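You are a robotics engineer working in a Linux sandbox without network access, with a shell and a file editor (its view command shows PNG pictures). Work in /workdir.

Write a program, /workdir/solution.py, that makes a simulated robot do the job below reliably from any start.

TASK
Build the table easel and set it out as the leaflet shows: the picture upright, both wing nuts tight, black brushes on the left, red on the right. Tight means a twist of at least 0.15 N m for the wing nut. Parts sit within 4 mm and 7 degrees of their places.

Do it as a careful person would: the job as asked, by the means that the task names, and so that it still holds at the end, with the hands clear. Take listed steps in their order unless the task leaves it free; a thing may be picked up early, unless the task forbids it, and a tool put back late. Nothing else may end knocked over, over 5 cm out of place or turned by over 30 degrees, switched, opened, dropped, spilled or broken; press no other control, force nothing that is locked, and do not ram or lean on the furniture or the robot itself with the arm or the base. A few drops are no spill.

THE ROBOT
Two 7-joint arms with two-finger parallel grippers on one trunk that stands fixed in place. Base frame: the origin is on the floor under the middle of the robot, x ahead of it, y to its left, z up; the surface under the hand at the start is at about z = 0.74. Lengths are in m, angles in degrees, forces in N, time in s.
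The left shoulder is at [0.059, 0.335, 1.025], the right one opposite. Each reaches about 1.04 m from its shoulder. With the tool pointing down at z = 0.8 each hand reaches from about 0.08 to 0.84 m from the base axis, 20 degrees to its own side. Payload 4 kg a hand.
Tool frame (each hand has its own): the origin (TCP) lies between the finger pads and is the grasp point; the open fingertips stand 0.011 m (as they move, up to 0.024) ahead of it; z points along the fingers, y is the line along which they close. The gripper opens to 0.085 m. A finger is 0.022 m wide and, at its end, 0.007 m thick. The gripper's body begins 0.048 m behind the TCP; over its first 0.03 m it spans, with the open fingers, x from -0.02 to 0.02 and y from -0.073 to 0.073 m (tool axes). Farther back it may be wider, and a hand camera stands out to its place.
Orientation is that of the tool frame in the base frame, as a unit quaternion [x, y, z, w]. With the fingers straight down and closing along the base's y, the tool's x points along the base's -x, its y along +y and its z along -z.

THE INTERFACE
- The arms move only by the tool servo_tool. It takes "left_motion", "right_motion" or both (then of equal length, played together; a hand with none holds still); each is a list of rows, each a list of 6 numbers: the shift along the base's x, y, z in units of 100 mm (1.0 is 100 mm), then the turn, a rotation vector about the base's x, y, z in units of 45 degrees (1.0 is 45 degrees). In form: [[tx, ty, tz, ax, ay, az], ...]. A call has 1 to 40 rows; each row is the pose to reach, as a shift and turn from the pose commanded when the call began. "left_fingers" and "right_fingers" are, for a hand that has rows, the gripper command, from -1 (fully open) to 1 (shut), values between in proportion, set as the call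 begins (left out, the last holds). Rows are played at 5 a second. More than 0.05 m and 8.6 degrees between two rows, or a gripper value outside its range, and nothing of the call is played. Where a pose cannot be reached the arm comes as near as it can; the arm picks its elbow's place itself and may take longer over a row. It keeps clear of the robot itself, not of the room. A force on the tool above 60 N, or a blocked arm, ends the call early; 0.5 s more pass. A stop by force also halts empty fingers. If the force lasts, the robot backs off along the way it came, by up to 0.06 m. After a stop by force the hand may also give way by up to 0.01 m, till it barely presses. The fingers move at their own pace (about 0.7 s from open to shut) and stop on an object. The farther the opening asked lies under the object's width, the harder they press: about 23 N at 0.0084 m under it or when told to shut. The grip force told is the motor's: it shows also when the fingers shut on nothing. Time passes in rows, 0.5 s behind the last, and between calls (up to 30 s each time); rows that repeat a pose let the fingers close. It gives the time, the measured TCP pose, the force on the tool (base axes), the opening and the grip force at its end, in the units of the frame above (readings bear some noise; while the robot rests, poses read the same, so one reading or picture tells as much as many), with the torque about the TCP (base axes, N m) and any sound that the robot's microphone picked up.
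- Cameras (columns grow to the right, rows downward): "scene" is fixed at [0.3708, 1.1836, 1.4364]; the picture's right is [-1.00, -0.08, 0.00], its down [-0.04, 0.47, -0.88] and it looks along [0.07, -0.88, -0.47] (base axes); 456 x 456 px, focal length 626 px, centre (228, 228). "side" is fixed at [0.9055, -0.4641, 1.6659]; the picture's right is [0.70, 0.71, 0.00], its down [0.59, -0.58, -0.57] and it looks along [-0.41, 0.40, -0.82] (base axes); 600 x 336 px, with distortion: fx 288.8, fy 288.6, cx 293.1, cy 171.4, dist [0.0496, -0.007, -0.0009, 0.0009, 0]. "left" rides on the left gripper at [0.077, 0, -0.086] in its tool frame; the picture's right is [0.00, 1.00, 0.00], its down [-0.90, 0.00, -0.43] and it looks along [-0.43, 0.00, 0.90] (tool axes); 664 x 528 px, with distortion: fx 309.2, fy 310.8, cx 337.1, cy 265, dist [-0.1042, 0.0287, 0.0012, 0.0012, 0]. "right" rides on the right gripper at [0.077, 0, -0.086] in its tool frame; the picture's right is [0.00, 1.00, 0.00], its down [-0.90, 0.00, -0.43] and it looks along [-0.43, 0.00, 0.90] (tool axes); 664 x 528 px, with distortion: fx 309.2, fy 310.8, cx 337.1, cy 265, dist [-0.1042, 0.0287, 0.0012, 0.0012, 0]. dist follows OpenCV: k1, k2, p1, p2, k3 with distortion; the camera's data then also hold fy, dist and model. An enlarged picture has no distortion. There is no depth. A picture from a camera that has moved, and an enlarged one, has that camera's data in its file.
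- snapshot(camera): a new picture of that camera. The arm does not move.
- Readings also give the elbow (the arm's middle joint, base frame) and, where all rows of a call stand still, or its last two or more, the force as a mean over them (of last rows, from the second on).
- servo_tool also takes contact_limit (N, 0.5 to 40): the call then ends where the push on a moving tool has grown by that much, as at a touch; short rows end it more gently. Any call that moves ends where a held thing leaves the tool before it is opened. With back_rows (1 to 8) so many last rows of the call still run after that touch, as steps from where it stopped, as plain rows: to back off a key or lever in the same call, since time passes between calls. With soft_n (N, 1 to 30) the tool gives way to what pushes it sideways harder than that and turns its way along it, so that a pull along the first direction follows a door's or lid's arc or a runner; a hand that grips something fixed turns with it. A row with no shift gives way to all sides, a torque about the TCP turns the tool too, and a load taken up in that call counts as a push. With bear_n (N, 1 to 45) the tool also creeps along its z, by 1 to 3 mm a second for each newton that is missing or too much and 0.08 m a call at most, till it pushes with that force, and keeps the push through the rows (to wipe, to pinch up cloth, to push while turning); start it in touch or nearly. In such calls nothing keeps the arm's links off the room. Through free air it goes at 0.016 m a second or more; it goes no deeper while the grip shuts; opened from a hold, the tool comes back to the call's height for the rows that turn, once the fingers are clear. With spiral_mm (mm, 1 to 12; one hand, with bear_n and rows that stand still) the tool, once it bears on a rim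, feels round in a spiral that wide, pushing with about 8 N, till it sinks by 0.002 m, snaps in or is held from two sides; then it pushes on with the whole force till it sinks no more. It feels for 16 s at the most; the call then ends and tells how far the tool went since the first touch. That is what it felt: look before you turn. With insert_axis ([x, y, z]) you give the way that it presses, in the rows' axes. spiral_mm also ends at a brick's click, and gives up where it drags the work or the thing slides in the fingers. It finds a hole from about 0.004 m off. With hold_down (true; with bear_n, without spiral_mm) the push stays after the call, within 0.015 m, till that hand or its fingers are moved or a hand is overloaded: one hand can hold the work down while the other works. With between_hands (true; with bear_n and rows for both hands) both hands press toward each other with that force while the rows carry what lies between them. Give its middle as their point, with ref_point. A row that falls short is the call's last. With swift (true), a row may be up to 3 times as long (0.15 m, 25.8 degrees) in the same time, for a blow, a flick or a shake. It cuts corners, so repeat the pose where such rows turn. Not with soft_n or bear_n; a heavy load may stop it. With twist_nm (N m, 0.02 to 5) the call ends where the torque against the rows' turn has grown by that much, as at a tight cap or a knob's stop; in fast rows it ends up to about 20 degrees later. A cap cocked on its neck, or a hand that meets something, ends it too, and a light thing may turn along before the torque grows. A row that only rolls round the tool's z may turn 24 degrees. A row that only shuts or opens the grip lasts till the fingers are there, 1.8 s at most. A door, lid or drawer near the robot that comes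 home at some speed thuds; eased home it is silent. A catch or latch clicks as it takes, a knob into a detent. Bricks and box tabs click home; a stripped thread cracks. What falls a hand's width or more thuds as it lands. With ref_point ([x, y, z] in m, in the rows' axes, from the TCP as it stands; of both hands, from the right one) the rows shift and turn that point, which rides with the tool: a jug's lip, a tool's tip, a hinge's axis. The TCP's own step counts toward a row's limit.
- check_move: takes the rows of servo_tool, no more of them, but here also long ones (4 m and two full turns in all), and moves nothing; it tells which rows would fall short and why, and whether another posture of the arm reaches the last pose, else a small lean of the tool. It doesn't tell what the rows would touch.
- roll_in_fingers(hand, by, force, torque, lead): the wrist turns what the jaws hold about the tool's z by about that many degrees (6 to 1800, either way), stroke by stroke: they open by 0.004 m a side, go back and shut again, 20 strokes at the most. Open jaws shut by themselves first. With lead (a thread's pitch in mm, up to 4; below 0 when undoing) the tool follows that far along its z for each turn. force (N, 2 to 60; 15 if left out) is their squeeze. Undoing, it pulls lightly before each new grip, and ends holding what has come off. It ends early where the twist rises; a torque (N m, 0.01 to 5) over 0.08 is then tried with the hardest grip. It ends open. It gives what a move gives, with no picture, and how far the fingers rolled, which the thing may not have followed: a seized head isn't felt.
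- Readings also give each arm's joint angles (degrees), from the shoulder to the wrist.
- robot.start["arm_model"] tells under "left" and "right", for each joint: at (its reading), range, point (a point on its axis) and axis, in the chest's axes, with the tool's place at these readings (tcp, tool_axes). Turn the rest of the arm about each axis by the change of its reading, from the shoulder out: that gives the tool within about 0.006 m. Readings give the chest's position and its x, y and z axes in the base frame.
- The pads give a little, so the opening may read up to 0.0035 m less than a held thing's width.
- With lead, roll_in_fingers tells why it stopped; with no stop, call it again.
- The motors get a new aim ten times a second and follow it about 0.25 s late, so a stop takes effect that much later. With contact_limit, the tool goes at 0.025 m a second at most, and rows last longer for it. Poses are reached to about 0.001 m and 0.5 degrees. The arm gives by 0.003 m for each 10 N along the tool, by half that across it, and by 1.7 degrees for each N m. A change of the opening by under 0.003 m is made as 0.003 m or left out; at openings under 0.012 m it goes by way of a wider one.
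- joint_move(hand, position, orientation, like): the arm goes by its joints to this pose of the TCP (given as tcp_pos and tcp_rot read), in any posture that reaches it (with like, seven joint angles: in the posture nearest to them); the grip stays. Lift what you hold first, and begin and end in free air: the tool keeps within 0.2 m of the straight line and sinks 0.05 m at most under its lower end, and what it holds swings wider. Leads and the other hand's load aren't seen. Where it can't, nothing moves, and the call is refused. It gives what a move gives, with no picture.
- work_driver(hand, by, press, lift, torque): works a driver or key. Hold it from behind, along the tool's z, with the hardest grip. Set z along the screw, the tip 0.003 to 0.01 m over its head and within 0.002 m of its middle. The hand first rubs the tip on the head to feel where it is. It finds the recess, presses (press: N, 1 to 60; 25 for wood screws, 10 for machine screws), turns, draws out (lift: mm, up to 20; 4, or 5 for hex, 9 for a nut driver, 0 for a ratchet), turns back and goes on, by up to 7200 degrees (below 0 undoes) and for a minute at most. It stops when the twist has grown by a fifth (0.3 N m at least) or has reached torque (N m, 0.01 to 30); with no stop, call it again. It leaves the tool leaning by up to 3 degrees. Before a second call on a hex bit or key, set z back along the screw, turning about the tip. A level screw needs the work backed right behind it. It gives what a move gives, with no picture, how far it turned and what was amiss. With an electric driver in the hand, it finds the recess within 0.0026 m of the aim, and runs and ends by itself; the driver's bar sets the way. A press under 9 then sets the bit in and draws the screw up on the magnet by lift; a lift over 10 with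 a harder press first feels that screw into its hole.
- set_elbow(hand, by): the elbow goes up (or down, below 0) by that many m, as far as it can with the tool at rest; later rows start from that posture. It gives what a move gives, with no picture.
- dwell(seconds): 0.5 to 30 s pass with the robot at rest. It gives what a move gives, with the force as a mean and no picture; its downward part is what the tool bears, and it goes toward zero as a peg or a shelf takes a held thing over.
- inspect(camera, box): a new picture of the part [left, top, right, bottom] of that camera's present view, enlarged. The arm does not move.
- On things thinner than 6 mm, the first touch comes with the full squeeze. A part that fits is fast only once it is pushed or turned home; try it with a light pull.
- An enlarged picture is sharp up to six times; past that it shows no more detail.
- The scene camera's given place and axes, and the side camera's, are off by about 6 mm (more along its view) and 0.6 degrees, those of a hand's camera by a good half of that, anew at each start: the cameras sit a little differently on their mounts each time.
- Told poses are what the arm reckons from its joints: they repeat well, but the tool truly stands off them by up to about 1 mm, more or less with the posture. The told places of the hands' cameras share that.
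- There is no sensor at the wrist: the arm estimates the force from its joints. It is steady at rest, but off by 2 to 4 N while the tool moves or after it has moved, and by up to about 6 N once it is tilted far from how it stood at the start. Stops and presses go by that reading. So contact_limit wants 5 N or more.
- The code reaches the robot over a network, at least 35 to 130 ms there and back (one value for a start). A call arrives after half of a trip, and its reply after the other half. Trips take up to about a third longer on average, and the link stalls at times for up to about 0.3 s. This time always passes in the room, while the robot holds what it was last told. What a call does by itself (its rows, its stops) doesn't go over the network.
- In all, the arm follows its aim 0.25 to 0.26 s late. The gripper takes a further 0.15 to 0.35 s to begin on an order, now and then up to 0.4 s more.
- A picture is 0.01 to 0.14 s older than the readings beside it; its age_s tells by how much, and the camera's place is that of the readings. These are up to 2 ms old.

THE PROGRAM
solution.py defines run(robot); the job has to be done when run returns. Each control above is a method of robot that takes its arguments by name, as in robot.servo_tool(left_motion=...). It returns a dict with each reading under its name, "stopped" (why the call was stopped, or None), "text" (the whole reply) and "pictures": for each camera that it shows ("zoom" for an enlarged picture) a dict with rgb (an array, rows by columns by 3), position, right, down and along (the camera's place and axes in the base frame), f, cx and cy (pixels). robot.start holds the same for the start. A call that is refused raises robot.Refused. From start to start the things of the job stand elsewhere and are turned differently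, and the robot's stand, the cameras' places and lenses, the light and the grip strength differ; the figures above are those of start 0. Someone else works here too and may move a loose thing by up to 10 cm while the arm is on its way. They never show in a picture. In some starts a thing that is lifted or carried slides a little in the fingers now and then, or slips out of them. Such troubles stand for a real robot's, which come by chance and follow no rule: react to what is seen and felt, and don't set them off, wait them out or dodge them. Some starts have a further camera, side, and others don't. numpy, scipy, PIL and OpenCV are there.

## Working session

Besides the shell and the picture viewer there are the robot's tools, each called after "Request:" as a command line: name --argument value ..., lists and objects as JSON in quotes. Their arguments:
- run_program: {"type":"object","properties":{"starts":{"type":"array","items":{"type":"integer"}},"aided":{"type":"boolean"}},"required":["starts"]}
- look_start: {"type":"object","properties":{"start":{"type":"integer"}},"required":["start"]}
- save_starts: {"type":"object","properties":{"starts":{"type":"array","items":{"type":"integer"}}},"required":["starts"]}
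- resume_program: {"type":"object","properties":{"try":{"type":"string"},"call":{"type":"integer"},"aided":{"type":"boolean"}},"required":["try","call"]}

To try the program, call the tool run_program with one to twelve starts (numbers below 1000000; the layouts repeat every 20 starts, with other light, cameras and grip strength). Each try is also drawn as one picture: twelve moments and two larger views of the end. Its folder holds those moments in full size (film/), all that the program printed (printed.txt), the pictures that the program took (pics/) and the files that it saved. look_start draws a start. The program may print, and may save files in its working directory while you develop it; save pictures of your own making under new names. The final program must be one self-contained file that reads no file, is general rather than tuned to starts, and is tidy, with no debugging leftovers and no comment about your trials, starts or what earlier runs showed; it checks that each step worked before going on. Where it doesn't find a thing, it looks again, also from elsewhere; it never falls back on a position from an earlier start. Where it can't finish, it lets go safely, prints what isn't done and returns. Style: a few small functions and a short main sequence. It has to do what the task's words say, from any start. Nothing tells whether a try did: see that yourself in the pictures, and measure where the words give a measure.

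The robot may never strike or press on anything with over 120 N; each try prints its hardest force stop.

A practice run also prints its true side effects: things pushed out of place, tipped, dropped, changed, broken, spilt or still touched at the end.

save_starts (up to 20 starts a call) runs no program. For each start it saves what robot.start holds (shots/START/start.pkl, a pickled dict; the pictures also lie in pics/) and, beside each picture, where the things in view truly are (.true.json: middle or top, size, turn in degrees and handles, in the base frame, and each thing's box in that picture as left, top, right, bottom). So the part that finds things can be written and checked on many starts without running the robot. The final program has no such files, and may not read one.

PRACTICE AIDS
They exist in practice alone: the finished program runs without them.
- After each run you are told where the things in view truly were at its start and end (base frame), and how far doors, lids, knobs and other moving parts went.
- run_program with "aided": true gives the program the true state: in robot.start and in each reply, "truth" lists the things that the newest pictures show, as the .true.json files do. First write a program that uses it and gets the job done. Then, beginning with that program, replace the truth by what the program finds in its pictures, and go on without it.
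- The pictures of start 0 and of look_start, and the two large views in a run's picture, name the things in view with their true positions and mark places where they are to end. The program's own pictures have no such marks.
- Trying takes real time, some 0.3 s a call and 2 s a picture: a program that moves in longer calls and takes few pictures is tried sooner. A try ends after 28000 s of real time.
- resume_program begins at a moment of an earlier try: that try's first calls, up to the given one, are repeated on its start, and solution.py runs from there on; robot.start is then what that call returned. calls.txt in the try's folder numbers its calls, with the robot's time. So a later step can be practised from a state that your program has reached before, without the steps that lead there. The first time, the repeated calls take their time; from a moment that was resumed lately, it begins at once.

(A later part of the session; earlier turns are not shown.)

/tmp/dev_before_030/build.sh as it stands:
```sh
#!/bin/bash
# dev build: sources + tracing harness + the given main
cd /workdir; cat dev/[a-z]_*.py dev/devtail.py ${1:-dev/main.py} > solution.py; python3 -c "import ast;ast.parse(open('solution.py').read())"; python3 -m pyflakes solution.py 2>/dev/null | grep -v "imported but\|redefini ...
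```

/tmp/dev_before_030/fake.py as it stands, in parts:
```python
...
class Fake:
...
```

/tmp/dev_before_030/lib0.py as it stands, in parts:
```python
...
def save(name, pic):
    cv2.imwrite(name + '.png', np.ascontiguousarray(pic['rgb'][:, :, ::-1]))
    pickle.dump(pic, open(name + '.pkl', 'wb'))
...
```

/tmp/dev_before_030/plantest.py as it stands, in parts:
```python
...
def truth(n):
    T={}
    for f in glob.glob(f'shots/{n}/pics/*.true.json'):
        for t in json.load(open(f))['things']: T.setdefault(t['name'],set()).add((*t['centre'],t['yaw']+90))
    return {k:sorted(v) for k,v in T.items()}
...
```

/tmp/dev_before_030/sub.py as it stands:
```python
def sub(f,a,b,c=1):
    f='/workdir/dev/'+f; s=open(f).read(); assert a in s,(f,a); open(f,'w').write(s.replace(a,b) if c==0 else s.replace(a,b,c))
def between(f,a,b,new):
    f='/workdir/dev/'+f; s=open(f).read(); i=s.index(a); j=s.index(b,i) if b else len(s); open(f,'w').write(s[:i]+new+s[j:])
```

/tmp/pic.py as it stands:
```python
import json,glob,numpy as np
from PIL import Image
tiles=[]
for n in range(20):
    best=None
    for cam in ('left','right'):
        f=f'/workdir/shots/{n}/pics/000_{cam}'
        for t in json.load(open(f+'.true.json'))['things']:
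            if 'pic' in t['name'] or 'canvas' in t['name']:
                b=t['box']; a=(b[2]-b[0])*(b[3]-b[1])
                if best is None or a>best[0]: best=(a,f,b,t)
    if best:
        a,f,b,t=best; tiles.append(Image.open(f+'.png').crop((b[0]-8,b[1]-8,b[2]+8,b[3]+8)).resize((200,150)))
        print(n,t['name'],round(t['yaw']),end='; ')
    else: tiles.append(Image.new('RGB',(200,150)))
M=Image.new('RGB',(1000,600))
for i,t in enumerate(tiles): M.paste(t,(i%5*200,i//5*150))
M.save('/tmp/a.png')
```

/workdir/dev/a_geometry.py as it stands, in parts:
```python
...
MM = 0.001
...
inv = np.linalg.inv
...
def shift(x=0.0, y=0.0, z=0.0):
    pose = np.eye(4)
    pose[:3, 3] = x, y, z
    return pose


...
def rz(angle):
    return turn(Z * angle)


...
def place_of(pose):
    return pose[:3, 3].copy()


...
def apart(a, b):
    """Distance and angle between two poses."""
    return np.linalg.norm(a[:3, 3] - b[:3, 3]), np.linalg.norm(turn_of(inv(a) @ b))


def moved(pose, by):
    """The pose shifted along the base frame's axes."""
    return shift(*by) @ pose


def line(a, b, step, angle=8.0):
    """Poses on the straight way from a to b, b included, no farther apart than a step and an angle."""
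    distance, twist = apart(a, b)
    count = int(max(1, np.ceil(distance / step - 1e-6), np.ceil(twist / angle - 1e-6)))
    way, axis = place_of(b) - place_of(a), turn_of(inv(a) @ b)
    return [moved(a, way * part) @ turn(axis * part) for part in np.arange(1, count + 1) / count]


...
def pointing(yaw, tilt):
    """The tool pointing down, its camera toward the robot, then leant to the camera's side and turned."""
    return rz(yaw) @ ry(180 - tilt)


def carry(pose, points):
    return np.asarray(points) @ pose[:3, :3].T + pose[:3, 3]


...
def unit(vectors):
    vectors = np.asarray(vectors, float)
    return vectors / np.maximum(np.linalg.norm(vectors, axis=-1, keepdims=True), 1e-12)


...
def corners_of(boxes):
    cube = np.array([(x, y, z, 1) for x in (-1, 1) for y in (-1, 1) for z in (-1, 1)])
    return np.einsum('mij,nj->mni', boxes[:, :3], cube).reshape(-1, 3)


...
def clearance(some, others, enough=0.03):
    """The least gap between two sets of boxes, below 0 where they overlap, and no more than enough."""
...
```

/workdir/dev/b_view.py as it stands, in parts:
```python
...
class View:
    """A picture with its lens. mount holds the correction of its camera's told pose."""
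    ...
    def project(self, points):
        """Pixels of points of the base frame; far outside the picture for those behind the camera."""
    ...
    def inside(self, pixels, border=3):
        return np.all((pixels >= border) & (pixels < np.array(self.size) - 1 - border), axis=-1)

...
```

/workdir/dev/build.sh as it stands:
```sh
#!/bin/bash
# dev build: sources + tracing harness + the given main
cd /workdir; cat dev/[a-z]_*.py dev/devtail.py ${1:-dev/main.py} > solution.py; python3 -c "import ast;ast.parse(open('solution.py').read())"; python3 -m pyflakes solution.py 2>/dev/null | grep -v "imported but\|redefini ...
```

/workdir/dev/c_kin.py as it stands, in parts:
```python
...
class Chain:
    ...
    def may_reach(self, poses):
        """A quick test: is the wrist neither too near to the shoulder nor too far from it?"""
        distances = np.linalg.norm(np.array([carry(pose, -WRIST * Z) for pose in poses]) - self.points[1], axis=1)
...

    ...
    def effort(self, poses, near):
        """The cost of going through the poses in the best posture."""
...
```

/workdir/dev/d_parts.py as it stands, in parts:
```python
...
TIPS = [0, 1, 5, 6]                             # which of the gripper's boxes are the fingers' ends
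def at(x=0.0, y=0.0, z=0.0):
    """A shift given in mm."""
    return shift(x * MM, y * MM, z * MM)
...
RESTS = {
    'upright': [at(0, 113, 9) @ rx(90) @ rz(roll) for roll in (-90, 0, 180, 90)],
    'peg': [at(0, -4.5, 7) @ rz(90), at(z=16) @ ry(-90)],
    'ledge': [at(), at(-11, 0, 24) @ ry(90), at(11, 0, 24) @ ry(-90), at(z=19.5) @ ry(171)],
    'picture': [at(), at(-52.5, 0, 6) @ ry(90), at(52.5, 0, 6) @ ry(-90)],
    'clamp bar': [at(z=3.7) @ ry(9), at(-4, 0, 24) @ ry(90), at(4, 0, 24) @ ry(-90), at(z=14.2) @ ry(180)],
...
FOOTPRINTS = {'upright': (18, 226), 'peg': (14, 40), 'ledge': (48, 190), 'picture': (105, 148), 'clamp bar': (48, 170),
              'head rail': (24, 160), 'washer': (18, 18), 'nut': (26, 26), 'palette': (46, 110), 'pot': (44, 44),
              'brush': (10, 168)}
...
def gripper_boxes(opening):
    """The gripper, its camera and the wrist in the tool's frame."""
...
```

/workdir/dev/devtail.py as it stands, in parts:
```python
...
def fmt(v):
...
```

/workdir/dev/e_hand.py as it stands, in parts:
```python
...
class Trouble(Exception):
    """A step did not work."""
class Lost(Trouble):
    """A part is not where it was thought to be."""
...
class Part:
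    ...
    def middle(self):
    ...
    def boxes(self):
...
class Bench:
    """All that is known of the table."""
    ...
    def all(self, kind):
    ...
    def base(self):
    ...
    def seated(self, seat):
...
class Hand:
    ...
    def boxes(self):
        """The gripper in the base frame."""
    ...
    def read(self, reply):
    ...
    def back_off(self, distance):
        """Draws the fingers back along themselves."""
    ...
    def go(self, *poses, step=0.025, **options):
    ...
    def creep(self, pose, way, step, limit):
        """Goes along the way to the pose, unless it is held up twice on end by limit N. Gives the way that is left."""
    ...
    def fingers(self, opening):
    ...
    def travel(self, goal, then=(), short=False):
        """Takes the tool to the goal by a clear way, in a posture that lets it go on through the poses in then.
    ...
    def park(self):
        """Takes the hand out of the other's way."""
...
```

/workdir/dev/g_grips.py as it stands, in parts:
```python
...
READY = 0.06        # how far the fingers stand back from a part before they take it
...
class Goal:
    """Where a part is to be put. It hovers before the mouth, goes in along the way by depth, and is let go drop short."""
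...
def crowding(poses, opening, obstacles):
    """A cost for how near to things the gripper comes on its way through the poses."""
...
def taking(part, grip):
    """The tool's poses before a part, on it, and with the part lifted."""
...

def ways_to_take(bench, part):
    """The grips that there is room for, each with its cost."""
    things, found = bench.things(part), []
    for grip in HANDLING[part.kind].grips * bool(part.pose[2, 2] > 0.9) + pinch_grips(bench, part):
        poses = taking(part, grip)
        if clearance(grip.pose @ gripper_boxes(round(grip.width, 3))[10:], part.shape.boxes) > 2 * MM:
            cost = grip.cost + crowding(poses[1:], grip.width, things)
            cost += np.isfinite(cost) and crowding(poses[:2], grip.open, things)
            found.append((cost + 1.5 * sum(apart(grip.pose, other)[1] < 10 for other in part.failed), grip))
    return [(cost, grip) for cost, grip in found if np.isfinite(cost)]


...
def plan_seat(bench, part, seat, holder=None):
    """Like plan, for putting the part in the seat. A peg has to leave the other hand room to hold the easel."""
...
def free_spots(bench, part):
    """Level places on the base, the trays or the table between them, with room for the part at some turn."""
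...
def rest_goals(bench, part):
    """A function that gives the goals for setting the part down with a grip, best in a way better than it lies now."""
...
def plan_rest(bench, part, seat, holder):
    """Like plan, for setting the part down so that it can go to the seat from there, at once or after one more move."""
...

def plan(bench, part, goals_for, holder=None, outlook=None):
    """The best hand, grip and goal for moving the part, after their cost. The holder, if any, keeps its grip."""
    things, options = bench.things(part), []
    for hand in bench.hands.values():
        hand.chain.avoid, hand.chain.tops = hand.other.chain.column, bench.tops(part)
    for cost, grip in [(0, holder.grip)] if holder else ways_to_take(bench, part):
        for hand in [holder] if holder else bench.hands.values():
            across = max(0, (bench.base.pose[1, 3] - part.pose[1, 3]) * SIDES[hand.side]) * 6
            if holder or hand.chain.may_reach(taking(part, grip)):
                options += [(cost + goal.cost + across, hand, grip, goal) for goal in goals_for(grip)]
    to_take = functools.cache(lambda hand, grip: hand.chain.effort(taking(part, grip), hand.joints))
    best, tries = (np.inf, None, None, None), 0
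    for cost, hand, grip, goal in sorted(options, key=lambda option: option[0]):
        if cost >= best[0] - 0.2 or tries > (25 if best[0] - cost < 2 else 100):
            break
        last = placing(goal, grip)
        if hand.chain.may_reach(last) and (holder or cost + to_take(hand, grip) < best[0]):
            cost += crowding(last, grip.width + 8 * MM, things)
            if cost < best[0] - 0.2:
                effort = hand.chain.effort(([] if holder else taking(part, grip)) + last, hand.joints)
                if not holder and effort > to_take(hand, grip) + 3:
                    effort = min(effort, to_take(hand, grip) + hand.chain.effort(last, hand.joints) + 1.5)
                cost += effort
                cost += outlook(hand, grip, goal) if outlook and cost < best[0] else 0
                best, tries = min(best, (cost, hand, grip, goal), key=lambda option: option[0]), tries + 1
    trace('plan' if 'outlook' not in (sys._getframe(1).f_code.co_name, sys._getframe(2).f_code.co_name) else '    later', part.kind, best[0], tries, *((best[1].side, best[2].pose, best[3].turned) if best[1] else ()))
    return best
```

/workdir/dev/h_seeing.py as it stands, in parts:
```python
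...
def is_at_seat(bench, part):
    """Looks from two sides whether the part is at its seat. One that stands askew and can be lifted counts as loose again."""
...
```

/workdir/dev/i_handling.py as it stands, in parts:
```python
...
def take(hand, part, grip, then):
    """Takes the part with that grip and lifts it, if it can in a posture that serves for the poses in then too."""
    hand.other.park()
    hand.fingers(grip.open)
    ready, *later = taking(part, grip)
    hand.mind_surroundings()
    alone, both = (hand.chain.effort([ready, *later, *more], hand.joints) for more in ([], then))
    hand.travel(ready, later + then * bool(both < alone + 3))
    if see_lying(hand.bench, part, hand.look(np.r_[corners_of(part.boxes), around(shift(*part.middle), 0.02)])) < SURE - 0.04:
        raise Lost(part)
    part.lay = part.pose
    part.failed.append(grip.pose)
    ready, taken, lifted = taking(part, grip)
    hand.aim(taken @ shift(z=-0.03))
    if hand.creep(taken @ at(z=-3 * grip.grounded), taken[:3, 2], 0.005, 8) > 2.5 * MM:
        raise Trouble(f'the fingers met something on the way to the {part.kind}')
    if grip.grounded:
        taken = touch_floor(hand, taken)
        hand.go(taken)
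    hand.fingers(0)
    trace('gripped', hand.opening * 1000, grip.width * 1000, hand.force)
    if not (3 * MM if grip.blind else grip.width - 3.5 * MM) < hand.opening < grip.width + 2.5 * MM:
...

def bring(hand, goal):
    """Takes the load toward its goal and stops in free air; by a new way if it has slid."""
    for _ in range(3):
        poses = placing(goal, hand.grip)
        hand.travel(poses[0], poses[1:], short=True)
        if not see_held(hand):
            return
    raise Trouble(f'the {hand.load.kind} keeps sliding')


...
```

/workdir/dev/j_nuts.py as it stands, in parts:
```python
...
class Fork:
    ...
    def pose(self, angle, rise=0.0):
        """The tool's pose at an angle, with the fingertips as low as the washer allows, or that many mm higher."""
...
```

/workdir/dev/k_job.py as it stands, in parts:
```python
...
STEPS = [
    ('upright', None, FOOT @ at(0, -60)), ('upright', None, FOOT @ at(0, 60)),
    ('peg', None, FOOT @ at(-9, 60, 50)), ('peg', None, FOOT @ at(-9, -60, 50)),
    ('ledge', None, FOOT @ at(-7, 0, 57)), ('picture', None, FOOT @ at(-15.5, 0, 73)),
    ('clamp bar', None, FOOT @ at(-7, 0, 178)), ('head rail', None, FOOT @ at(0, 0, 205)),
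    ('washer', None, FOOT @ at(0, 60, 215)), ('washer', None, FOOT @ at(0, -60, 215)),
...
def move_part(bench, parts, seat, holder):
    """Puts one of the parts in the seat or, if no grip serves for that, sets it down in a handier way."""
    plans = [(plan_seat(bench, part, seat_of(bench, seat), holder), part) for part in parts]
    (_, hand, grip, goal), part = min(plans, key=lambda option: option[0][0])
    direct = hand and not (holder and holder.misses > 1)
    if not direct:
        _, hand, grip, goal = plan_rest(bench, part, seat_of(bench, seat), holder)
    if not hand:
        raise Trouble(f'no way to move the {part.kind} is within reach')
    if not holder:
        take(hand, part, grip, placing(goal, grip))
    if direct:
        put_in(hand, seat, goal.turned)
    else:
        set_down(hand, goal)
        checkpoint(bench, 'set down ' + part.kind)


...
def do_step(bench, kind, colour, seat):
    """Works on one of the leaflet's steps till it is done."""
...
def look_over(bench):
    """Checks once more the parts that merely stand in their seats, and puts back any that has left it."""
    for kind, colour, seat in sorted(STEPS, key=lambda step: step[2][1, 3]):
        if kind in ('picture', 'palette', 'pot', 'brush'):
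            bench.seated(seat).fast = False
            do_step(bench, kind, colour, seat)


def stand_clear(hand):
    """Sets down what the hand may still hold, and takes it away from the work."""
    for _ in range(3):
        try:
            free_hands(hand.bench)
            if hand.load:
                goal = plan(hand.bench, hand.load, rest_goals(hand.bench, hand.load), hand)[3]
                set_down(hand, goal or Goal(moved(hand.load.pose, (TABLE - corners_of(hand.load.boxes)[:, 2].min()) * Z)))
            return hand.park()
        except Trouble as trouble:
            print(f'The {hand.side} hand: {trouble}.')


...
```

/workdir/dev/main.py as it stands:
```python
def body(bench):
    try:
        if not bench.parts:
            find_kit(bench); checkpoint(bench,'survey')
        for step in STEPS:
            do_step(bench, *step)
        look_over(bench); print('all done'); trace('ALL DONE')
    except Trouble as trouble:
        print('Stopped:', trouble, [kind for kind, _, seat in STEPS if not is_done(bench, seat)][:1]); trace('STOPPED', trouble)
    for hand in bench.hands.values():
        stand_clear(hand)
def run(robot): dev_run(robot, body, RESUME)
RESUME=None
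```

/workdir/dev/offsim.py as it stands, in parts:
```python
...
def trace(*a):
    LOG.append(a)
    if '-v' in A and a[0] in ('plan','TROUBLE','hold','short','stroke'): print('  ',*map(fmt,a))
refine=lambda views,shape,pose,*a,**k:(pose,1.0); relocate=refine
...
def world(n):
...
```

View /tmp/a.png

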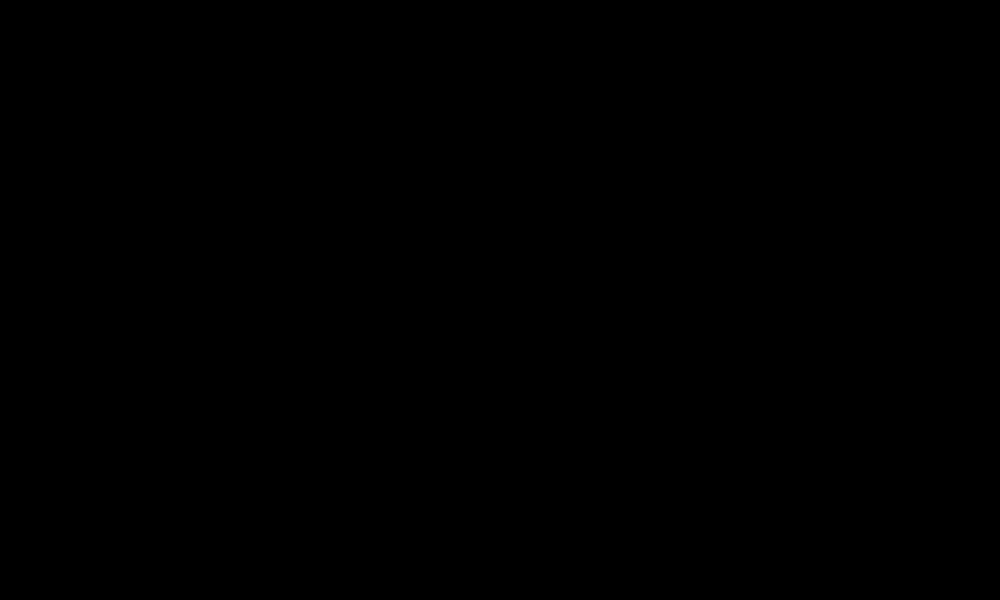

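```bash
cd /workdir; sed -i "s/'pic' in t\['name'\]/'landscape' in t['name']/; s/print(n,t\['name'\],/print(n,/" /tmp/pic.py; python3 /tmp/pic.py
```

```text
0 -89; Traceback (most recent call last):
  File "/tmp/pic.py", line 10, in <module>
    b=t['box']; a=(b[2]-b[0])*(b[3]-b[1])
      ~^^^^^^^
KeyError: 'box'
```

View /tmp/a.png

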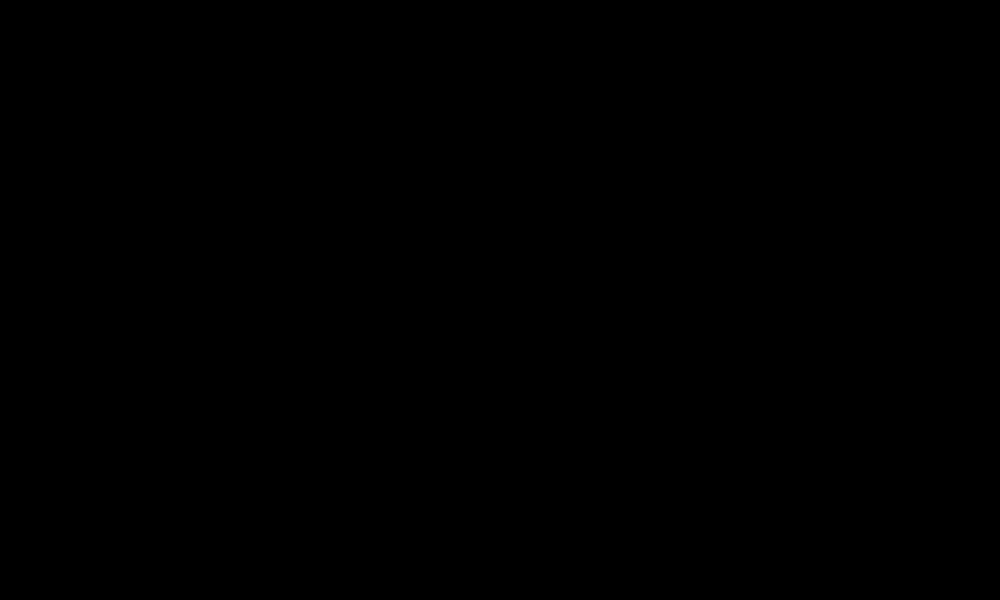

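```bash
cd /workdir; cat > /tmp/pic.py <<'EOF'
__name__='x'
exec(open('/workdir/dev/plantest.py').read())
from PIL import Image
M=Image.new('RGB',(1000,600))
for n in range(20):
    T=truth(n); p=T['painted landscape block'][0]; S=pickle.load(open(f'shots/{n}/start.pkl','rb')); P=shift(*p[:3])@rz(p[3])
    g=np.stack(np.meshgrid([-.006],np.linspace(.085,-.085,200),np.linspace(.06,-.06,150),indexing='ij'),-1)[0].transpose(1,0,2)
    best=None
    for cam in S['pictures']:
        v=View(S['pictures'][cam],np.zeros(6)); px=v.project(carry(P,g.reshape(-1,3))).reshape(150,200,2)
        front=(place_of(v.pose)-place_of(P))@P[:3,0]<0
        a=v.inside(px.reshape(-1,2)).mean()*abs(np.cross(np.r_[px[0,-1]-px[0,0],0],np.r_[px[-1,0]-px[0,0],0])[2])*(1 if front else .01)
        if best is None or a>best[0]: best=(a,cv2.remap(S['pictures'][cam]['rgb'],np.float32(px[...,0]),np.float32(px[...,1]),cv2.INTER_LINEAR),cam,front)
    M.paste(Image.fromarray(best[1]),(n%5*200,n//5*150)); print(n,round(p[3]-T['easel ledge'][0][3]),best[2][0],int(best[3]),end='; ')
M.save('/tmp/a.png')
EOF
dev/build.sh; python3 /tmp/pic.py
```

```text
0 0 l 1; 1 0 l 1; 2 0 l 1; 3 0 s 1; 4 0 l 1; 5 0 l 1; 6 0 l 1; 7 0 l 1; 8 0 l 1; 9 0 s 1; 10 0 l 1; 11 0 l 1; 12 0 l 1; 13 0 s 1; 14 0 l 1; 15 0 l 1; 16 0 l 1; 17 0 l 1; 18 0 l 1; 19 0 l 1; 
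```

View /tmp/a.png

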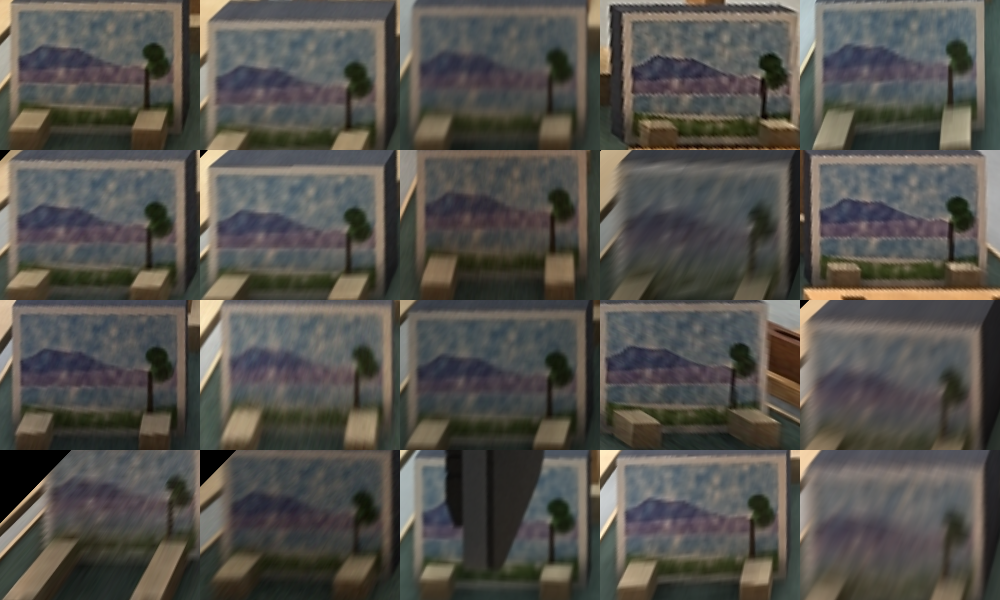

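```bash
cd /workdir; tail -qn1 runs/030*/log.txt; cat > /tmp/e2.py <<'EOF'
exec(open('/workdir/dev/sub.py').read())
sub('g_grips.py','def plan(bench, part, goals_for,','''def plan_release(bench, hand):
    """Like plan, for setting the load down just as it is held."""
    part = hand.load
    foot = shift(*part.middle[:2], corners_of(np.concatenate([part.boxes, hand.boxes()]))[:, 2].min() - 2 * MM)
    goals = [Goal(spot @ rz(yaw) @ inv(foot) @ part.pose) for spot in free_spots(bench, part) for yaw in range(0, 360, 90)]
    return plan(bench, part, lambda grip: goals, hand)


def pushing(part, frame, opening, distance):
    """The tool's poses before, behind and after a part that it pushes along the frame's x, for several leans."""
    gripper, way = gripper_boxes(opening), frame[:3, 0]
    for yaw, tilt in itertools.product((0, 180), (0, 25, -25, 45, -45)):
        start = frame @ pointing(yaw, tilt)
        start = moved(start, (frame[2, 3] + 2 * MM - corners_of(start @ gripper[TIPS])[:, 2].min()) * Z)
        while clearance(start @ gripper, part.boxes) < 6 * MM:
            start = moved(start, -2 * MM * way)
        yield [start @ shift(z=-READY), start, moved(start, (distance + 6 * MM) * way)]


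def plan_push(bench, part):
    """How to slide a part to where it is easier to take: cost, hand, opening, the tool's poses and the part's."""
    things, now, best = bench.things(part), part.pose, (np.inf, None, None, None, None)
    floor, lengthwise = bench.floor(part.middle[None], part)[0], now[:3, :3] @ RESTS[part.kind][0][1, :3]
    foot = shift(*part.middle[:2], floor) @ rz(np.degrees(np.arctan2(lengthwise[1], lengthwise[0])))
    for yaw, distance in itertools.product(range(0, 360, 90 if FOOTPRINTS[part.kind][1] > 100 else 45), (0.03, 0.07, 0.12)):
        frame = foot @ rz(yaw)
        opening = round(np.clip(np.ptp(carry(inv(frame), corners_of(part.boxes))[:, 1]) / 2 - 0.01, 0, 0.07), 3)
        pushes = [(crowding(poses, opening, things) + hand.chain.effort(poses, hand.joints), hand, poses)
                  for poses in pushing(part, frame, opening, distance) for hand in bench.hands.values()]
        cost, hand, poses = min(pushes, key=lambda push: push[0])
        part.pose = moved(now, distance * frame[:3, 0])
        free = all(clearance(moved(pose, 3 * MM * Z) @ part.shape.boxes, things) > 0 for pose in line(now, part.pose, 0.01))
        if cost < best[0] and free and bench.floor(part.middle[None], part)[0] > floor - 0.008:
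            takes = sorted(more + other.chain.effort(taking(part, grip), other.joints)
                           for more, grip in sorted(ways_to_take(bench, part), key=lambda way: way[0])[:12]
                           for other in bench.hands.values())
            cost += np.minimum((takes + [np.inf] * 4)[:4], 10).mean() + 5 * distance
            best = min(best, (cost, hand, opening, poses, part.pose), key=lambda option: option[0])
        part.pose = now
    trace('plan', 'push', best[0], *((best[1].side, best[2], best[3][1], best[4]) if best[1] else ()))
    return best


def plan(bench, part, goals_for,''')
sub('i_handling.py','def bring(hand, goal):','''def push(bench, part):
    """Slides a part that cannot be taken where it lies."""
    _, hand, opening, poses, after = plan_push(bench, part)
    if not hand:
        raise Lost(part)
    hand.other.park()
    hand.fingers(opening)
    hand.travel(poses[0], poses[1:])
    way = unit(place_of(poses[2]) - place_of(poses[1]))
    if hand.creep(poses[1], poses[1][:3, 2], 0.005, 8) < 4 * MM:
        after = moved(after, -hand.creep(poses[2], way, 0.005, 10) * way)
        hand.go(moved(hand.felt, -0.006 * way))
        part.pose = part.lay = after
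    hand.back_off(0.04)
    raise Lost(part)


def bring(hand, goal):''')
sub('k_job.py',"""    if not hand:
        raise Trouble(f'no way to move the {part.kind} is within reach')
    if not holder:
""","""    if not (hand or holder):
        return push(bench, part)
    if not hand:
        _, hand, grip, goal = plan_release(bench, holder)
    if not hand:
        raise Trouble(f'there is no place within reach for the {part.kind}')
    if not holder:
""")
sub('k_job.py',"""                goal = plan(hand.bench, hand.load, rest_goals(hand.bench, hand.load), hand)[3]
""","""                goal = plan(hand.bench, hand.load, rest_goals(hand.bench, hand.load), hand)[3] or plan_release(hand.bench, hand)[3]
""")
sub('k_job.py',"""        if kind in ('picture', 'palette', 'pot', 'brush'):
            bench.seated(seat).fast = False
            do_step(bench, kind, colour, seat)
""","""        if kind in ('palette', 'pot', 'brush'):
            bench.seated(seat).fast = False
            do_step(bench, kind, colour, seat)
    picture = bench.all('picture')[0]
    picture.fast = is_at_seat(bench, picture)
    if not (picture.fast and picture.seat is not None):
        raise Trouble('the picture has shifted under the clamp bar')
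""")
EOF
python3 /tmp/e2.py; dev/build.sh; sed -i "s/('plan','TROUBLE'/('plan','TROUBLE'/" dev/offsim.py; cat > /tmp/pp.py <<'EOF'
import sys; sys.argv=['x','lib']
exec(open('/workdir/dev/offsim.py').read())
def trace(*a):
    if a[0]=='plan': print('  ',*map(fmt,a))
for n in (17,6,1,5):
    R=Fake(n); b=Bench(R); b.parts,b.clutter=world(n); p=b.all('clamp bar')[0]; print(n,fmt(p.pose)); t=time.time()
    seat=b.base.pose@STEPS[6][2]
    plan_seat(b,p,seat); plan_rest(b,p,seat,None); r=plan_push(b,p); print(time.time()-t)
    if r[1]: p.pose=r[4]; plan_seat(b,p,seat); plan_rest(b,p,seat,None)
EOF
python3 /tmp/pp.py
```

```text
[1399 2354s] real 3.47e+03 cpu 395
[611 1048s] real 1.42e+03 cpu 340
[1662 2650s] real 3.84e+03 cpu 446
[1395 2176s] real 3.28e+03 cpu 277
17 <926.0 293.0 743.7|-1.3 8.9 16.0>
   plan clamp bar inf 0
   plan clamp bar inf 0
   plan push 21.7 left 0.07 <880.4 279.9 760.9|-170.8 -24.0 -37.9> <954.8 301.3 743.7|-1.3 8.9 16.0>
2.5348379611968994
   plan clamp bar inf 0
   plan clamp bar inf 0
6 <647.0 289.0 748.7|0.4 9.0 -5.0>
   plan clamp bar 4.05 1 left <-0.0 75.7 24.9|105.4 105.4 -36.3> <0.0 0.0 0.0|0.0 0.0 0.0>
   plan clamp bar 9.14 7 left <-0.0 75.7 24.9|105.4 105.4 -36.3> <677.0 125.0 743.7|0.0 9.0 0.0>
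   plan push inf
5.2083213329315186
1 <771.0 382.0 743.7|13.4 1.1 -170.5>
   plan clamp bar 5.72 10 left <0.0 35.0 23.6|127.3 127.3 -0.0> <0.0 0.0 0.0|0.0 0.0 0.0>
   plan clamp bar 8.11 17 left <0.0 35.0 23.6|127.3 127.3 -0.0> <648.4 145.5 743.7|0.0 9.0 0.0>
   plan push 6.32 left 0.015 <754.5 482.7 766.2|-136.9 116.9 0.0> <775.7 352.4 743.7|13.4 1.1 -170.5>
7.768153429031372
   plan clamp bar 5.74 9 left <0.0 35.0 23.6|127.3 127.3 -0.0> <0.0 0.0 0.0|0.0 0.0 0.0>
   plan clamp bar 8.14 14 left <0.0 35.0 23.6|127.3 127.3 -0.0> <648.4 145.5 743.7|0.0 9.0 0.0>
5 <733.0 119.0 743.7|-11.5 3.4 146.6>
   plan clamp bar 4.97 9 left <0.0 2.4 25.8|119.3 -119.3 15.7> <0.0 0.0 0.0|0.0 0.0 0.0>
   plan clamp bar 8.18 26 left <0.0 -0.0 23.6|127.3 127.3 -0.0> <655.0 130.0 743.7|-14.1 0.0 179.4>
   plan push 4.87 left 0.07 <767.8 96.4 760.9|162.2 -48.0 36.0> <707.8 135.3 743.7|-11.5 3.4 146.6>
9.6676185131073
   plan clamp bar 4.76 8 left <0.0 2.4 25.8|119.3 -119.3 15.7> <0.0 0.0 0.0|0.0 0.0 0.0>
   plan clamp bar 7.97 26 left <0.0 -0.0 23.6|127.3 127.3 -0.0> <655.0 145.0 743.7|-14.1 0.0 179.4>
```

```bash
cd /workdir; cat > /tmp/pp.py <<'EOF'
import sys; sys.argv=['x','lib']
exec(open('/workdir/dev/offsim.py').read())
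def trace(*a):
    if a[0]=='plan': print('  ',*map(fmt,a))
for n in (17,):
    R=Fake(n); b=Bench(R); b.parts,b.clutter=world(n); p=b.all('clamp bar')[0]; print(n,fmt(p.pose), fmt(b.all('wood tray')[0].pose), fmt(b.base.pose)); t=time.time()
    for kind,colour,seat in STEPS[:6]:
        q=[q for q in b.all(kind) if q.seat is None][0]; q.pose=b.base.pose@seat; q.seat=seat
    seat=b.base.pose@STEPS[6][2]; things=b.things(p)
    for yaw in (16,106,196,286):
        frame=shift(*p.middle[:2],.74)@rz(yaw); opening = round(np.clip(np.ptp(carry(inv(frame), corners_of(p.boxes))[:, 1]) / 2 - 0.01, 0, 0.07), 3)
        print(yaw,opening,[(round(crowding(poses,opening,things),1),round(b.hands['left'].chain.effort(poses,b.hands['left'].joints),1)) for poses in pushing(p,frame,opening,.07)], [round(clearance(moved(p.pose,d*frame[:3,0]+.003*Z)@p.shape.boxes,things)*1000) for d in (.01,.03,.05,.07,.12)])
    plan_seat(b,p,seat); plan_rest(b,p,seat,None); r=plan_push(b,p); print(time.time()-t)
    if r[1]: p.pose=r[4]; plan_seat(b,p,seat); plan_rest(b,p,seat,None)
EOF
python3 /tmp/pp.py
```

```text
17 <926.0 293.0 743.7|-1.3 8.9 16.0> <585.0 302.0 740.0|0.0 0.0 2.0> <575.0 6.0 740.0|0.0 0.0 0.0>
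16 0.07 [(np.float64(0.2), inf), (np.float64(0.2), inf), (np.float64(0.2), inf), (np.float64(0.9), np.float64(2.5)), (np.float64(0.2), inf), (np.float64(0.2), inf), (np.float64(0.2), inf), (np.float64(0.2), inf), (np.float64(0.9), inf), (np.float64(0.2), np.float64(2.9))] [3, 3, 3, 3, 3]
106 0.015 [(np.float64(0.2), inf), (np.float64(0.2), inf), (np.float64(0.2), inf), (np.float64(0.4), inf), (np.float64(0.2), inf), (np.float64(0.2), inf), (np.float64(0.2), inf), (np.float64(0.2), inf), (np.float64(0.4), inf), (np.float64(0.2), inf)] [3, 3, 3, 3, 3]
196 0.07 [(np.float64(0.2), inf), (np.float64(0.2), inf), (np.float64(0.2), inf), (np.float64(0.9), inf), (np.float64(0.2), np.float64(3.2)), (np.float64(0.2), inf), (np.float64(0.2), inf), (np.float64(0.2), inf), (np.float64(0.9), np.float64(2.9)), (np.float64(0.2), inf)] [3, 3, 3, 3, 3]
286 0.015 [(np.float64(0.2), inf), (np.float64(0.2), inf), (np.float64(0.2), inf), (np.float64(0.4), inf), (np.float64(0.2), inf), (np.float64(0.2), inf), (np.float64(0.2), inf), (np.float64(0.2), inf), (np.float64(0.4), inf), (np.float64(0.2), inf)] [3, 3, 3, 3, 3]
   plan clamp bar inf 0
   plan clamp bar inf 0
   plan push 12.6 left 0.07 <880.4 279.9 760.9|-159.3 -22.4 -66.0> <954.8 301.3 743.7|-1.3 8.9 16.0>
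4.143095970153809
   plan clamp bar inf 0
   plan clamp bar inf 0
```

Request:
look_start --start 17

```text
time: 0.0
left_tcp_pos: [0.4401, 0.133, 1.0585]
left_tcp_rot: [-0.001, 1.0, 0.0, 0.0]
left_ft_force: [0.0, 0.0, 0.0]
left_ft_torque: [0.0, 0.0, 0.0]
left_opening: 0.0852
left_gripper_force: 0.0
left_joint angles: [-2.4, 21.8, -43.5, 83.4, 15.0, 80.7, 138.5]
left_elbow: [0.2122, 0.344, 1.4169]
right_tcp_pos: [0.4945, -0.2254, 1.0403]
right_tcp_rot: [0.0, 1.0, 0.0, 0.0]
right_ft_force: [0.0, 0.0, 0.0]
right_ft_torque: [0.0, 0.0, 0.0]
right_opening: 0.0852
right_gripper_force: 0.0
right_joint angles: [-25.0, 33.2, -66.1, 82.2, 30.3, 83.8, 139.3]
right_elbow: [0.2611, -0.434, 1.38]
chest position: [-0.0, -0.0, 1.0246]
chest axes: [[1.0, 0.0004, 0.0], [-0.0004, 1.0, 0.0], [0.0, 0.0, 1.0]]
pictures: runs/031_start17/pics/000_scene.png, runs/031_start17/pics/000_right.png, runs/031_start17/pics/000_left.png, runs/031_start17/pics/000_side.png
```

```bash
cd /workdir; python3 - <<'EOF'
exec(open('/workdir/dev/sub.py').read())
sub('g_grips.py',"""    for yaw, distance in itertools.product(range(0, 360, 90 if FOOTPRINTS[part.kind][1] > 100 else 45), (0.03, 0.07, 0.12)):
""","""    yaws = range(0, 360, 90 if FOOTPRINTS[part.kind][1] > 100 else 45)
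    for yaw, distance in itertools.product(yaws, (0.025, 0.05, 0.09, 0.13, 0.16)):
""")
sub('g_grips.py',"10).mean() + 5 * distance","10).mean() + 5 * distance + 10 * apart(part.pose, bench.base.pose)[0]")
EOF
dev/build.sh; python3 /tmp/pp.py | tail -4; python3 dev/offsim.py 17 2 6
```

```text
   plan push 17.3 left 0.07 <880.4 279.9 760.9|-159.3 -22.4 -66.0> <950.0 299.9 743.7|-1.3 8.9 16.0>
3.743299961090088
   plan clamp bar inf 0
   plan clamp bar inf 0
17 cpu 149 sim 1224 swing 106 calls 825 upr l1.8 upr l1.3 peg r3.2 hold left2.0+6 peg r2.2 hold left2.0+6 led l3.6 pic l0.5 T:the clamp bar is not where it  T:the clamp bar is not where it  clamp bar FAIL hea l1.5 was r1.3 was r1.1 nut r5.7 nut r4.1 fork l20 nut r8.3 nut r2.4 fork r20 pal r0.9 T:there is no clear way for the  T:there is no clear way for the  pot FAIL pot r3.4 bru r3.2 bru r1.9 bru r0.8 bru r0.3
2 cpu 61 sim 1068 swing 118 calls 731 upr l2.9 upr l1.5 peg r4.5 hold left3.3+6 peg r2.8 hold left2.4+6 led l4.4 pic l1.5 cla l2.0 hea l2.4 was r1.2 was r1.1 nut r5.8 nut r4.4 fork r24 nut r6.4 nut r3.7 fork r20 pal r0.7 pot r0.9 pot r2.7 bru r2.0 bru r2.1 bru r1.0 bru r0.5
6 cpu 110 sim 1082 swing 123 calls 734 upr l2.0 upr l1.9 peg r5.9 hold left2.8-6 peg r5.1 hold left1.7+6 led l2.2 pic l0.4 cla l3.5 hea l1.5 was r1.1 was r1.4 nut r6.3 nut r2.2 fork r16 nut r20.5 nut r8.9 nut r1.6 fork r8 pal r1.4 pot r1.2 pot r1.0 bru r2.7 bru r3.0 bru r1.2 bru r0.2
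```

View /workdir/runs/031_start17/pics/000_side.png

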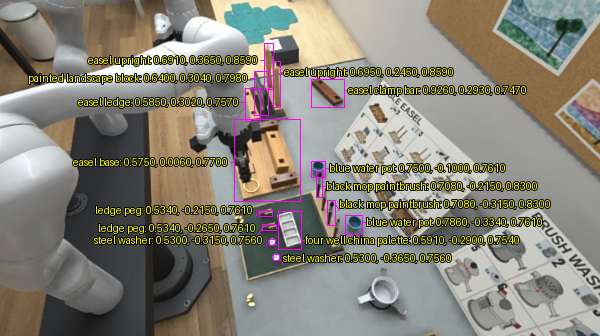

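```bash
cd /workdir; cat > /tmp/pp.py <<'EOF'
import sys; sys.argv=['x','lib']
exec(open('/workdir/dev/offsim.py').read())
def trace(*a):
    if a[0]=='plan': print('  ',*map(fmt,a))
R=Fake(17); b=Bench(R); b.parts,b.clutter=world(17); p=b.all('clamp bar')[0]
for kind,colour,seat in STEPS[:6]:
    q=[q for q in b.all(kind) if q.seat is None][0]; q.pose=b.base.pose@seat; q.seat=seat
seat=b.base.pose@STEPS[6][2]; things=b.things(p); plan_seat(b,p,seat); now=p.pose; h=b.hands['left']
frame=shift(*p.middle[:2],.74)@rz(196)
for d in (.025,.05,.09,.13,.16):
    P=list(pushing(p,frame,.07,d))
    print(d,[(float(round(crowding(poses,.07,things),1)),float(round(h.chain.effort(poses,h.joints),1))) for poses in (P[4],P[8])],end=' ')
    p.pose=moved(now,d*frame[:3,0]); W=sorted(ways_to_take(b,p),key=lambda w:w[0]); print(len(W),np.array([h.chain.effort(taking(p,g),h.joints) for c,g in W[:30]]).round(1)); p.pose=now
EOF
python3 /tmp/pp.py
```

```text
   plan clamp bar inf 0
0.025 [(0.2, 3.2), (0.9, 2.9)] 48 [inf inf inf inf inf inf inf inf inf inf inf inf inf inf inf inf inf inf inf inf inf inf inf inf inf inf inf inf inf inf]
0.05 [(0.2, 3.2), (0.9, 2.9)] 48 [inf inf inf inf inf inf inf inf inf inf inf inf inf inf inf inf inf inf inf inf inf inf inf inf inf inf inf inf inf inf]
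0.09 [(0.2, 3.2), (0.9, 2.9)] 48 [inf inf inf inf inf inf inf inf inf inf inf inf inf inf inf inf inf inf inf inf inf inf inf inf inf inf inf inf inf inf]
0.13 [(0.2, 3.2), (inf, 2.9)] 48 [inf inf inf inf inf inf inf inf inf inf inf inf inf inf inf inf inf inf inf inf inf inf inf inf inf inf inf inf inf inf]
0.16 [(1.0, 3.4), (inf, 3.0)] 46 [inf inf inf inf inf inf inf inf inf inf inf inf inf inf inf inf inf inf inf 3.3 2.9 inf inf 4.2 3.9 inf inf inf 3.  2.7]
```

```bash
cd /workdir; python3 - <<'EOF'
exec(open('/workdir/dev/sub.py').read())
between('g_grips.py','def pushing(','def plan(bench, part, goals_for,','''def pushing(part, frame, opening, changes):
    """The tool's poses before and behind a part, and as it pushes it along the frame's x through the changes, for several leans."""
    gripper, way = gripper_boxes(opening), frame[:3, 0]
    for yaw, tilt in itertools.product((0, 180), (0, 25, -25, 45, -45)):
        touch = frame @ pointing(yaw, tilt)
        touch = moved(touch, (frame[2, 3] + 2 * MM - corners_of(touch @ gripper[TIPS])[:, 2].min()) * Z)
        while clearance(touch @ gripper, part.boxes) <= 0:
            touch = moved(touch, -2 * MM * way)
        start = moved(touch, -7 * MM * way)
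        yield [start @ shift(z=-READY), start, *(change @ touch for change in changes)]


def awkwardness(bench, part, pose):
    """A cost for how hard the part would be to take at that pose."""
    there = Part(part.kind, pose)
    ways = [(cost, hand, taking(there, grip)) for cost, grip in ways_to_take(bench, there, part) for hand in bench.hands.values()]
    ways = sorted([way for way in ways if way[1].chain.may_reach(way[2])], key=lambda way: way[0])[:10]
    costs = sorted([cost + hand.chain.effort(poses, hand.joints) for cost, hand, poses in ways] + [10] * 4)
    return np.mean(costs[:4]) + 10 * apart(pose, bench.base.pose)[0]


def plan_push(bench, part):
    """How to slide a part to where it is easier to take: cost, hand, opening, the tool's poses and the part's new pose."""
    things, best = bench.things(part), (np.inf, None, None, None, None)
    floor, lengthwise = bench.floor(part.middle[None], part)[0], part.pose[:3, :3] @ RESTS[part.kind][0][1, :3]
    foot = shift(*part.middle[:2], floor) @ rz(np.degrees(np.arctan2(lengthwise[1], lengthwise[0])))
    for yaw in range(0, 360, 90 if FOOTPRINTS[part.kind][1] > 100 else 45):
        frame = foot @ rz(yaw)
        opening = round(np.clip(np.ptp(carry(inv(frame), corners_of(part.boxes))[:, 1]) / 2 - 0.01, 0, 0.07), 3)
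        for steps, bend in itertools.product((3, 7, 12, 16), (0, -3, 3) if opening > 0.04 else (0,)):
            changes = [frame @ np.linalg.matrix_power(at(10) @ rz(bend), step) @ inv(frame) for step in range(steps + 1)]
            free = all(clearance(shift(z=3 * MM) @ change @ part.boxes, things) > 0 for change in changes[1:])
            if free and bench.floor(carry(changes[-1], [part.middle]), part)[0] > floor - 0.008:
                cost, hand, poses = min(((crowding(poses, opening, things) + hand.chain.effort(poses, hand.joints), hand, poses)
                                         for poses in pushing(part, frame, opening, changes) for hand in bench.hands.values()),
                                        key=lambda option: option[0])
                after = changes[-1] @ part.pose
                cost += awkwardness(bench, part, after) + steps / 20 if cost < best[0] else 0
                best = min(best, (cost, hand, opening, poses, after), key=lambda option: option[0])
    trace('plan', 'push', best[0], *((best[1].side, best[2], best[3][1], best[4]) if best[1] else ()))
    return best


''')
sub('g_grips.py','''def ways_to_take(bench, part):
    """The grips that there is room for, each with its cost."""
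    things, found = bench.things(part), []''','''def ways_to_take(bench, part, *but):
    """The grips that there is room for, each with its cost."""
    things, found = bench.things(part, *but), []''')
between('i_handling.py',"    way = unit(place_of(poses[2])","def bring(","""    if hand.creep(poses[1], poses[1][:3, 2], 0.005, 8) < 4 * MM:
        hand.go(*poses[2:], step=0.005, contact_limit=12)
        part.pose = part.lay = hand.felt @ inv(poses[-1]) @ after
        hand.go(moved(hand.felt, place_of(poses[-2]) - place_of(poses[-1])))
    hand.back_off(0.04)
    raise Lost(part)


""")
sub('i_handling.py',"""    hand.travel(ready, later + then * bool(both < alone + 3))
""","""    part.failed.append(grip.pose)
    hand.travel(ready, later + then * bool(both < alone + 3))
""")
sub('i_handling.py',"""    part.lay = part.pose
    part.failed.append(grip.pose)
""","""    part.lay = part.pose
""")
EOF
dev/build.sh; python3 dev/offsim.py -v 17 | grep -v "stroke" | sed -n '9,14p;24,50p' | cut -c1-170
```

```text
   plan ledge 3.64 1 left <-0.0 88.2 24.9|105.4 105.4 -36.3> <0.0 0.0 0.0|0.0 0.0 0.0>
   plan picture 0.522 4 left <-0.0 4.4 111.3|119.3 119.3 -15.7> <-0.1 0.0 0.9|0.0 -9.0 0.0>
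   plan clamp bar inf 0
   plan clamp bar inf 0
   plan push 13.2 left 0.07 <966.0 304.5 760.9|-159.3 -22.4 -66.0> <772.2 248.9 743.7|-1.3 8.9 16.0>
   TROUBLE clamp bar the clamp bar is not where it was
   plan nut inf 0
   plan nut inf 0
   plan nut 8.27 11 right <-21.1 -0.0 5.0|-122.8 0.0 -131.6> <471.1 -305.0 746.0|0.0 0.0 90.0>
   plan nut 2.4 3 right <0.0 -4.7 29.1|-111.6 -111.6 -27.8> <0.0 0.0 0.0|0.0 0.0 -20.0>
   plan palette 0.91 3 right <0.0 0.0 24.4|-127.3 127.3 0.0> <0.0 0.0 0.0|0.0 0.0 0.0>
   plan pot 1.69 3 right <-1.1 -1.9 39.6|-149.5 -86.3 -17.0> <0.0 0.0 0.0|0.0 0.0 0.0>
   plan pot 3.79 7 right <-1.1 1.9 39.6|149.5 -86.3 17.0> <0.0 0.0 0.0|0.0 0.0 90.0>
   TROUBLE pot there is no clear way for the arm
   plan pot 2.18 2 right <0.0 -2.2 39.6|-120.4 -120.4 -13.7> <0.0 0.0 0.0|0.0 0.0 0.0>
   plan pot 3.68 7 right <-1.1 1.9 39.6|149.5 -86.3 17.0> <0.0 0.0 0.0|0.0 0.0 90.0>
   plan pot 3.25 1 right <-1.1 1.9 39.6|149.5 -86.3 17.0> <0.0 0.0 0.0|0.0 0.0 0.0>
   plan brush 3.23 10 right <-7.7 4.5 105.2|31.8 118.7 -17.6> <0.0 0.0 0.0|0.0 0.0 30.0>
   plan brush 4.13 5 right <-8.9 0.0 105.2|0.0 122.0 0.0> <0.0 0.0 0.0|0.0 0.0 0.0>
   plan brush 1.9 4 right <-9.4 0.0 107.0|0.0 130.0 0.0> <0.0 0.0 0.0|0.0 0.0 30.0>
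   plan brush 0.633 2 right <-9.4 0.0 107.0|0.0 130.0 0.0> <0.0 0.0 0.0|0.0 0.0 30.0>
   plan brush 0.839 3 right <-9.4 0.0 107.0|0.0 130.0 0.0> <0.0 0.0 0.0|0.0 0.0 30.0>
   plan brush 0.315 2 right <-8.2 4.7 107.0|33.9 126.4 -15.8> <0.0 0.0 0.0|0.0 0.0 0.0>
17 cpu 74 sim 1082 swing 108 calls 732 upr l1.8 upr l1.3 peg r3.2 hold left2.0+6 peg r2.2 hold left2.0+6 led l3.6 pic l0.5 cla l4.2 T:the clamp bar is not where it  hea l
```

```bash
cd /workdir; dev/build.sh; tail -2 solution.py; grep -n "def plan_push\|def push\|def plan_release\|^PLAIN" solution.py; python3 dev/offsim.py 17 | cut -c1-420
```

```text
def run(robot): dev_run(robot, body, RESUME)
RESUME=None
1148:PLAIN = 0.75        # and with which there is no need to look further
1657:def plan_release(bench, hand):
1665:def pushing(part, frame, opening, changes):
1686:def plan_push(bench, part):
1951:def push(bench, part):
17 cpu 82 sim 1082 swing 108 calls 732 upr l1.8 upr l1.3 peg r3.2 hold left2.0+6 peg r2.2 hold left2.0+6 led l3.6 pic l0.5 cla l4.2 T:the clamp bar is not where it  hea l1.7 was r1.3 was r1.1 nut r5.7 nut r4.1 fork l20 nut r8.3 nut r2.4 fork r20 pal r0.9 pot r2.2 T:there is no clear way for the  pot r3.2 bru r3.2 bru r1.9 bru r0.8 bru r0.3
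```

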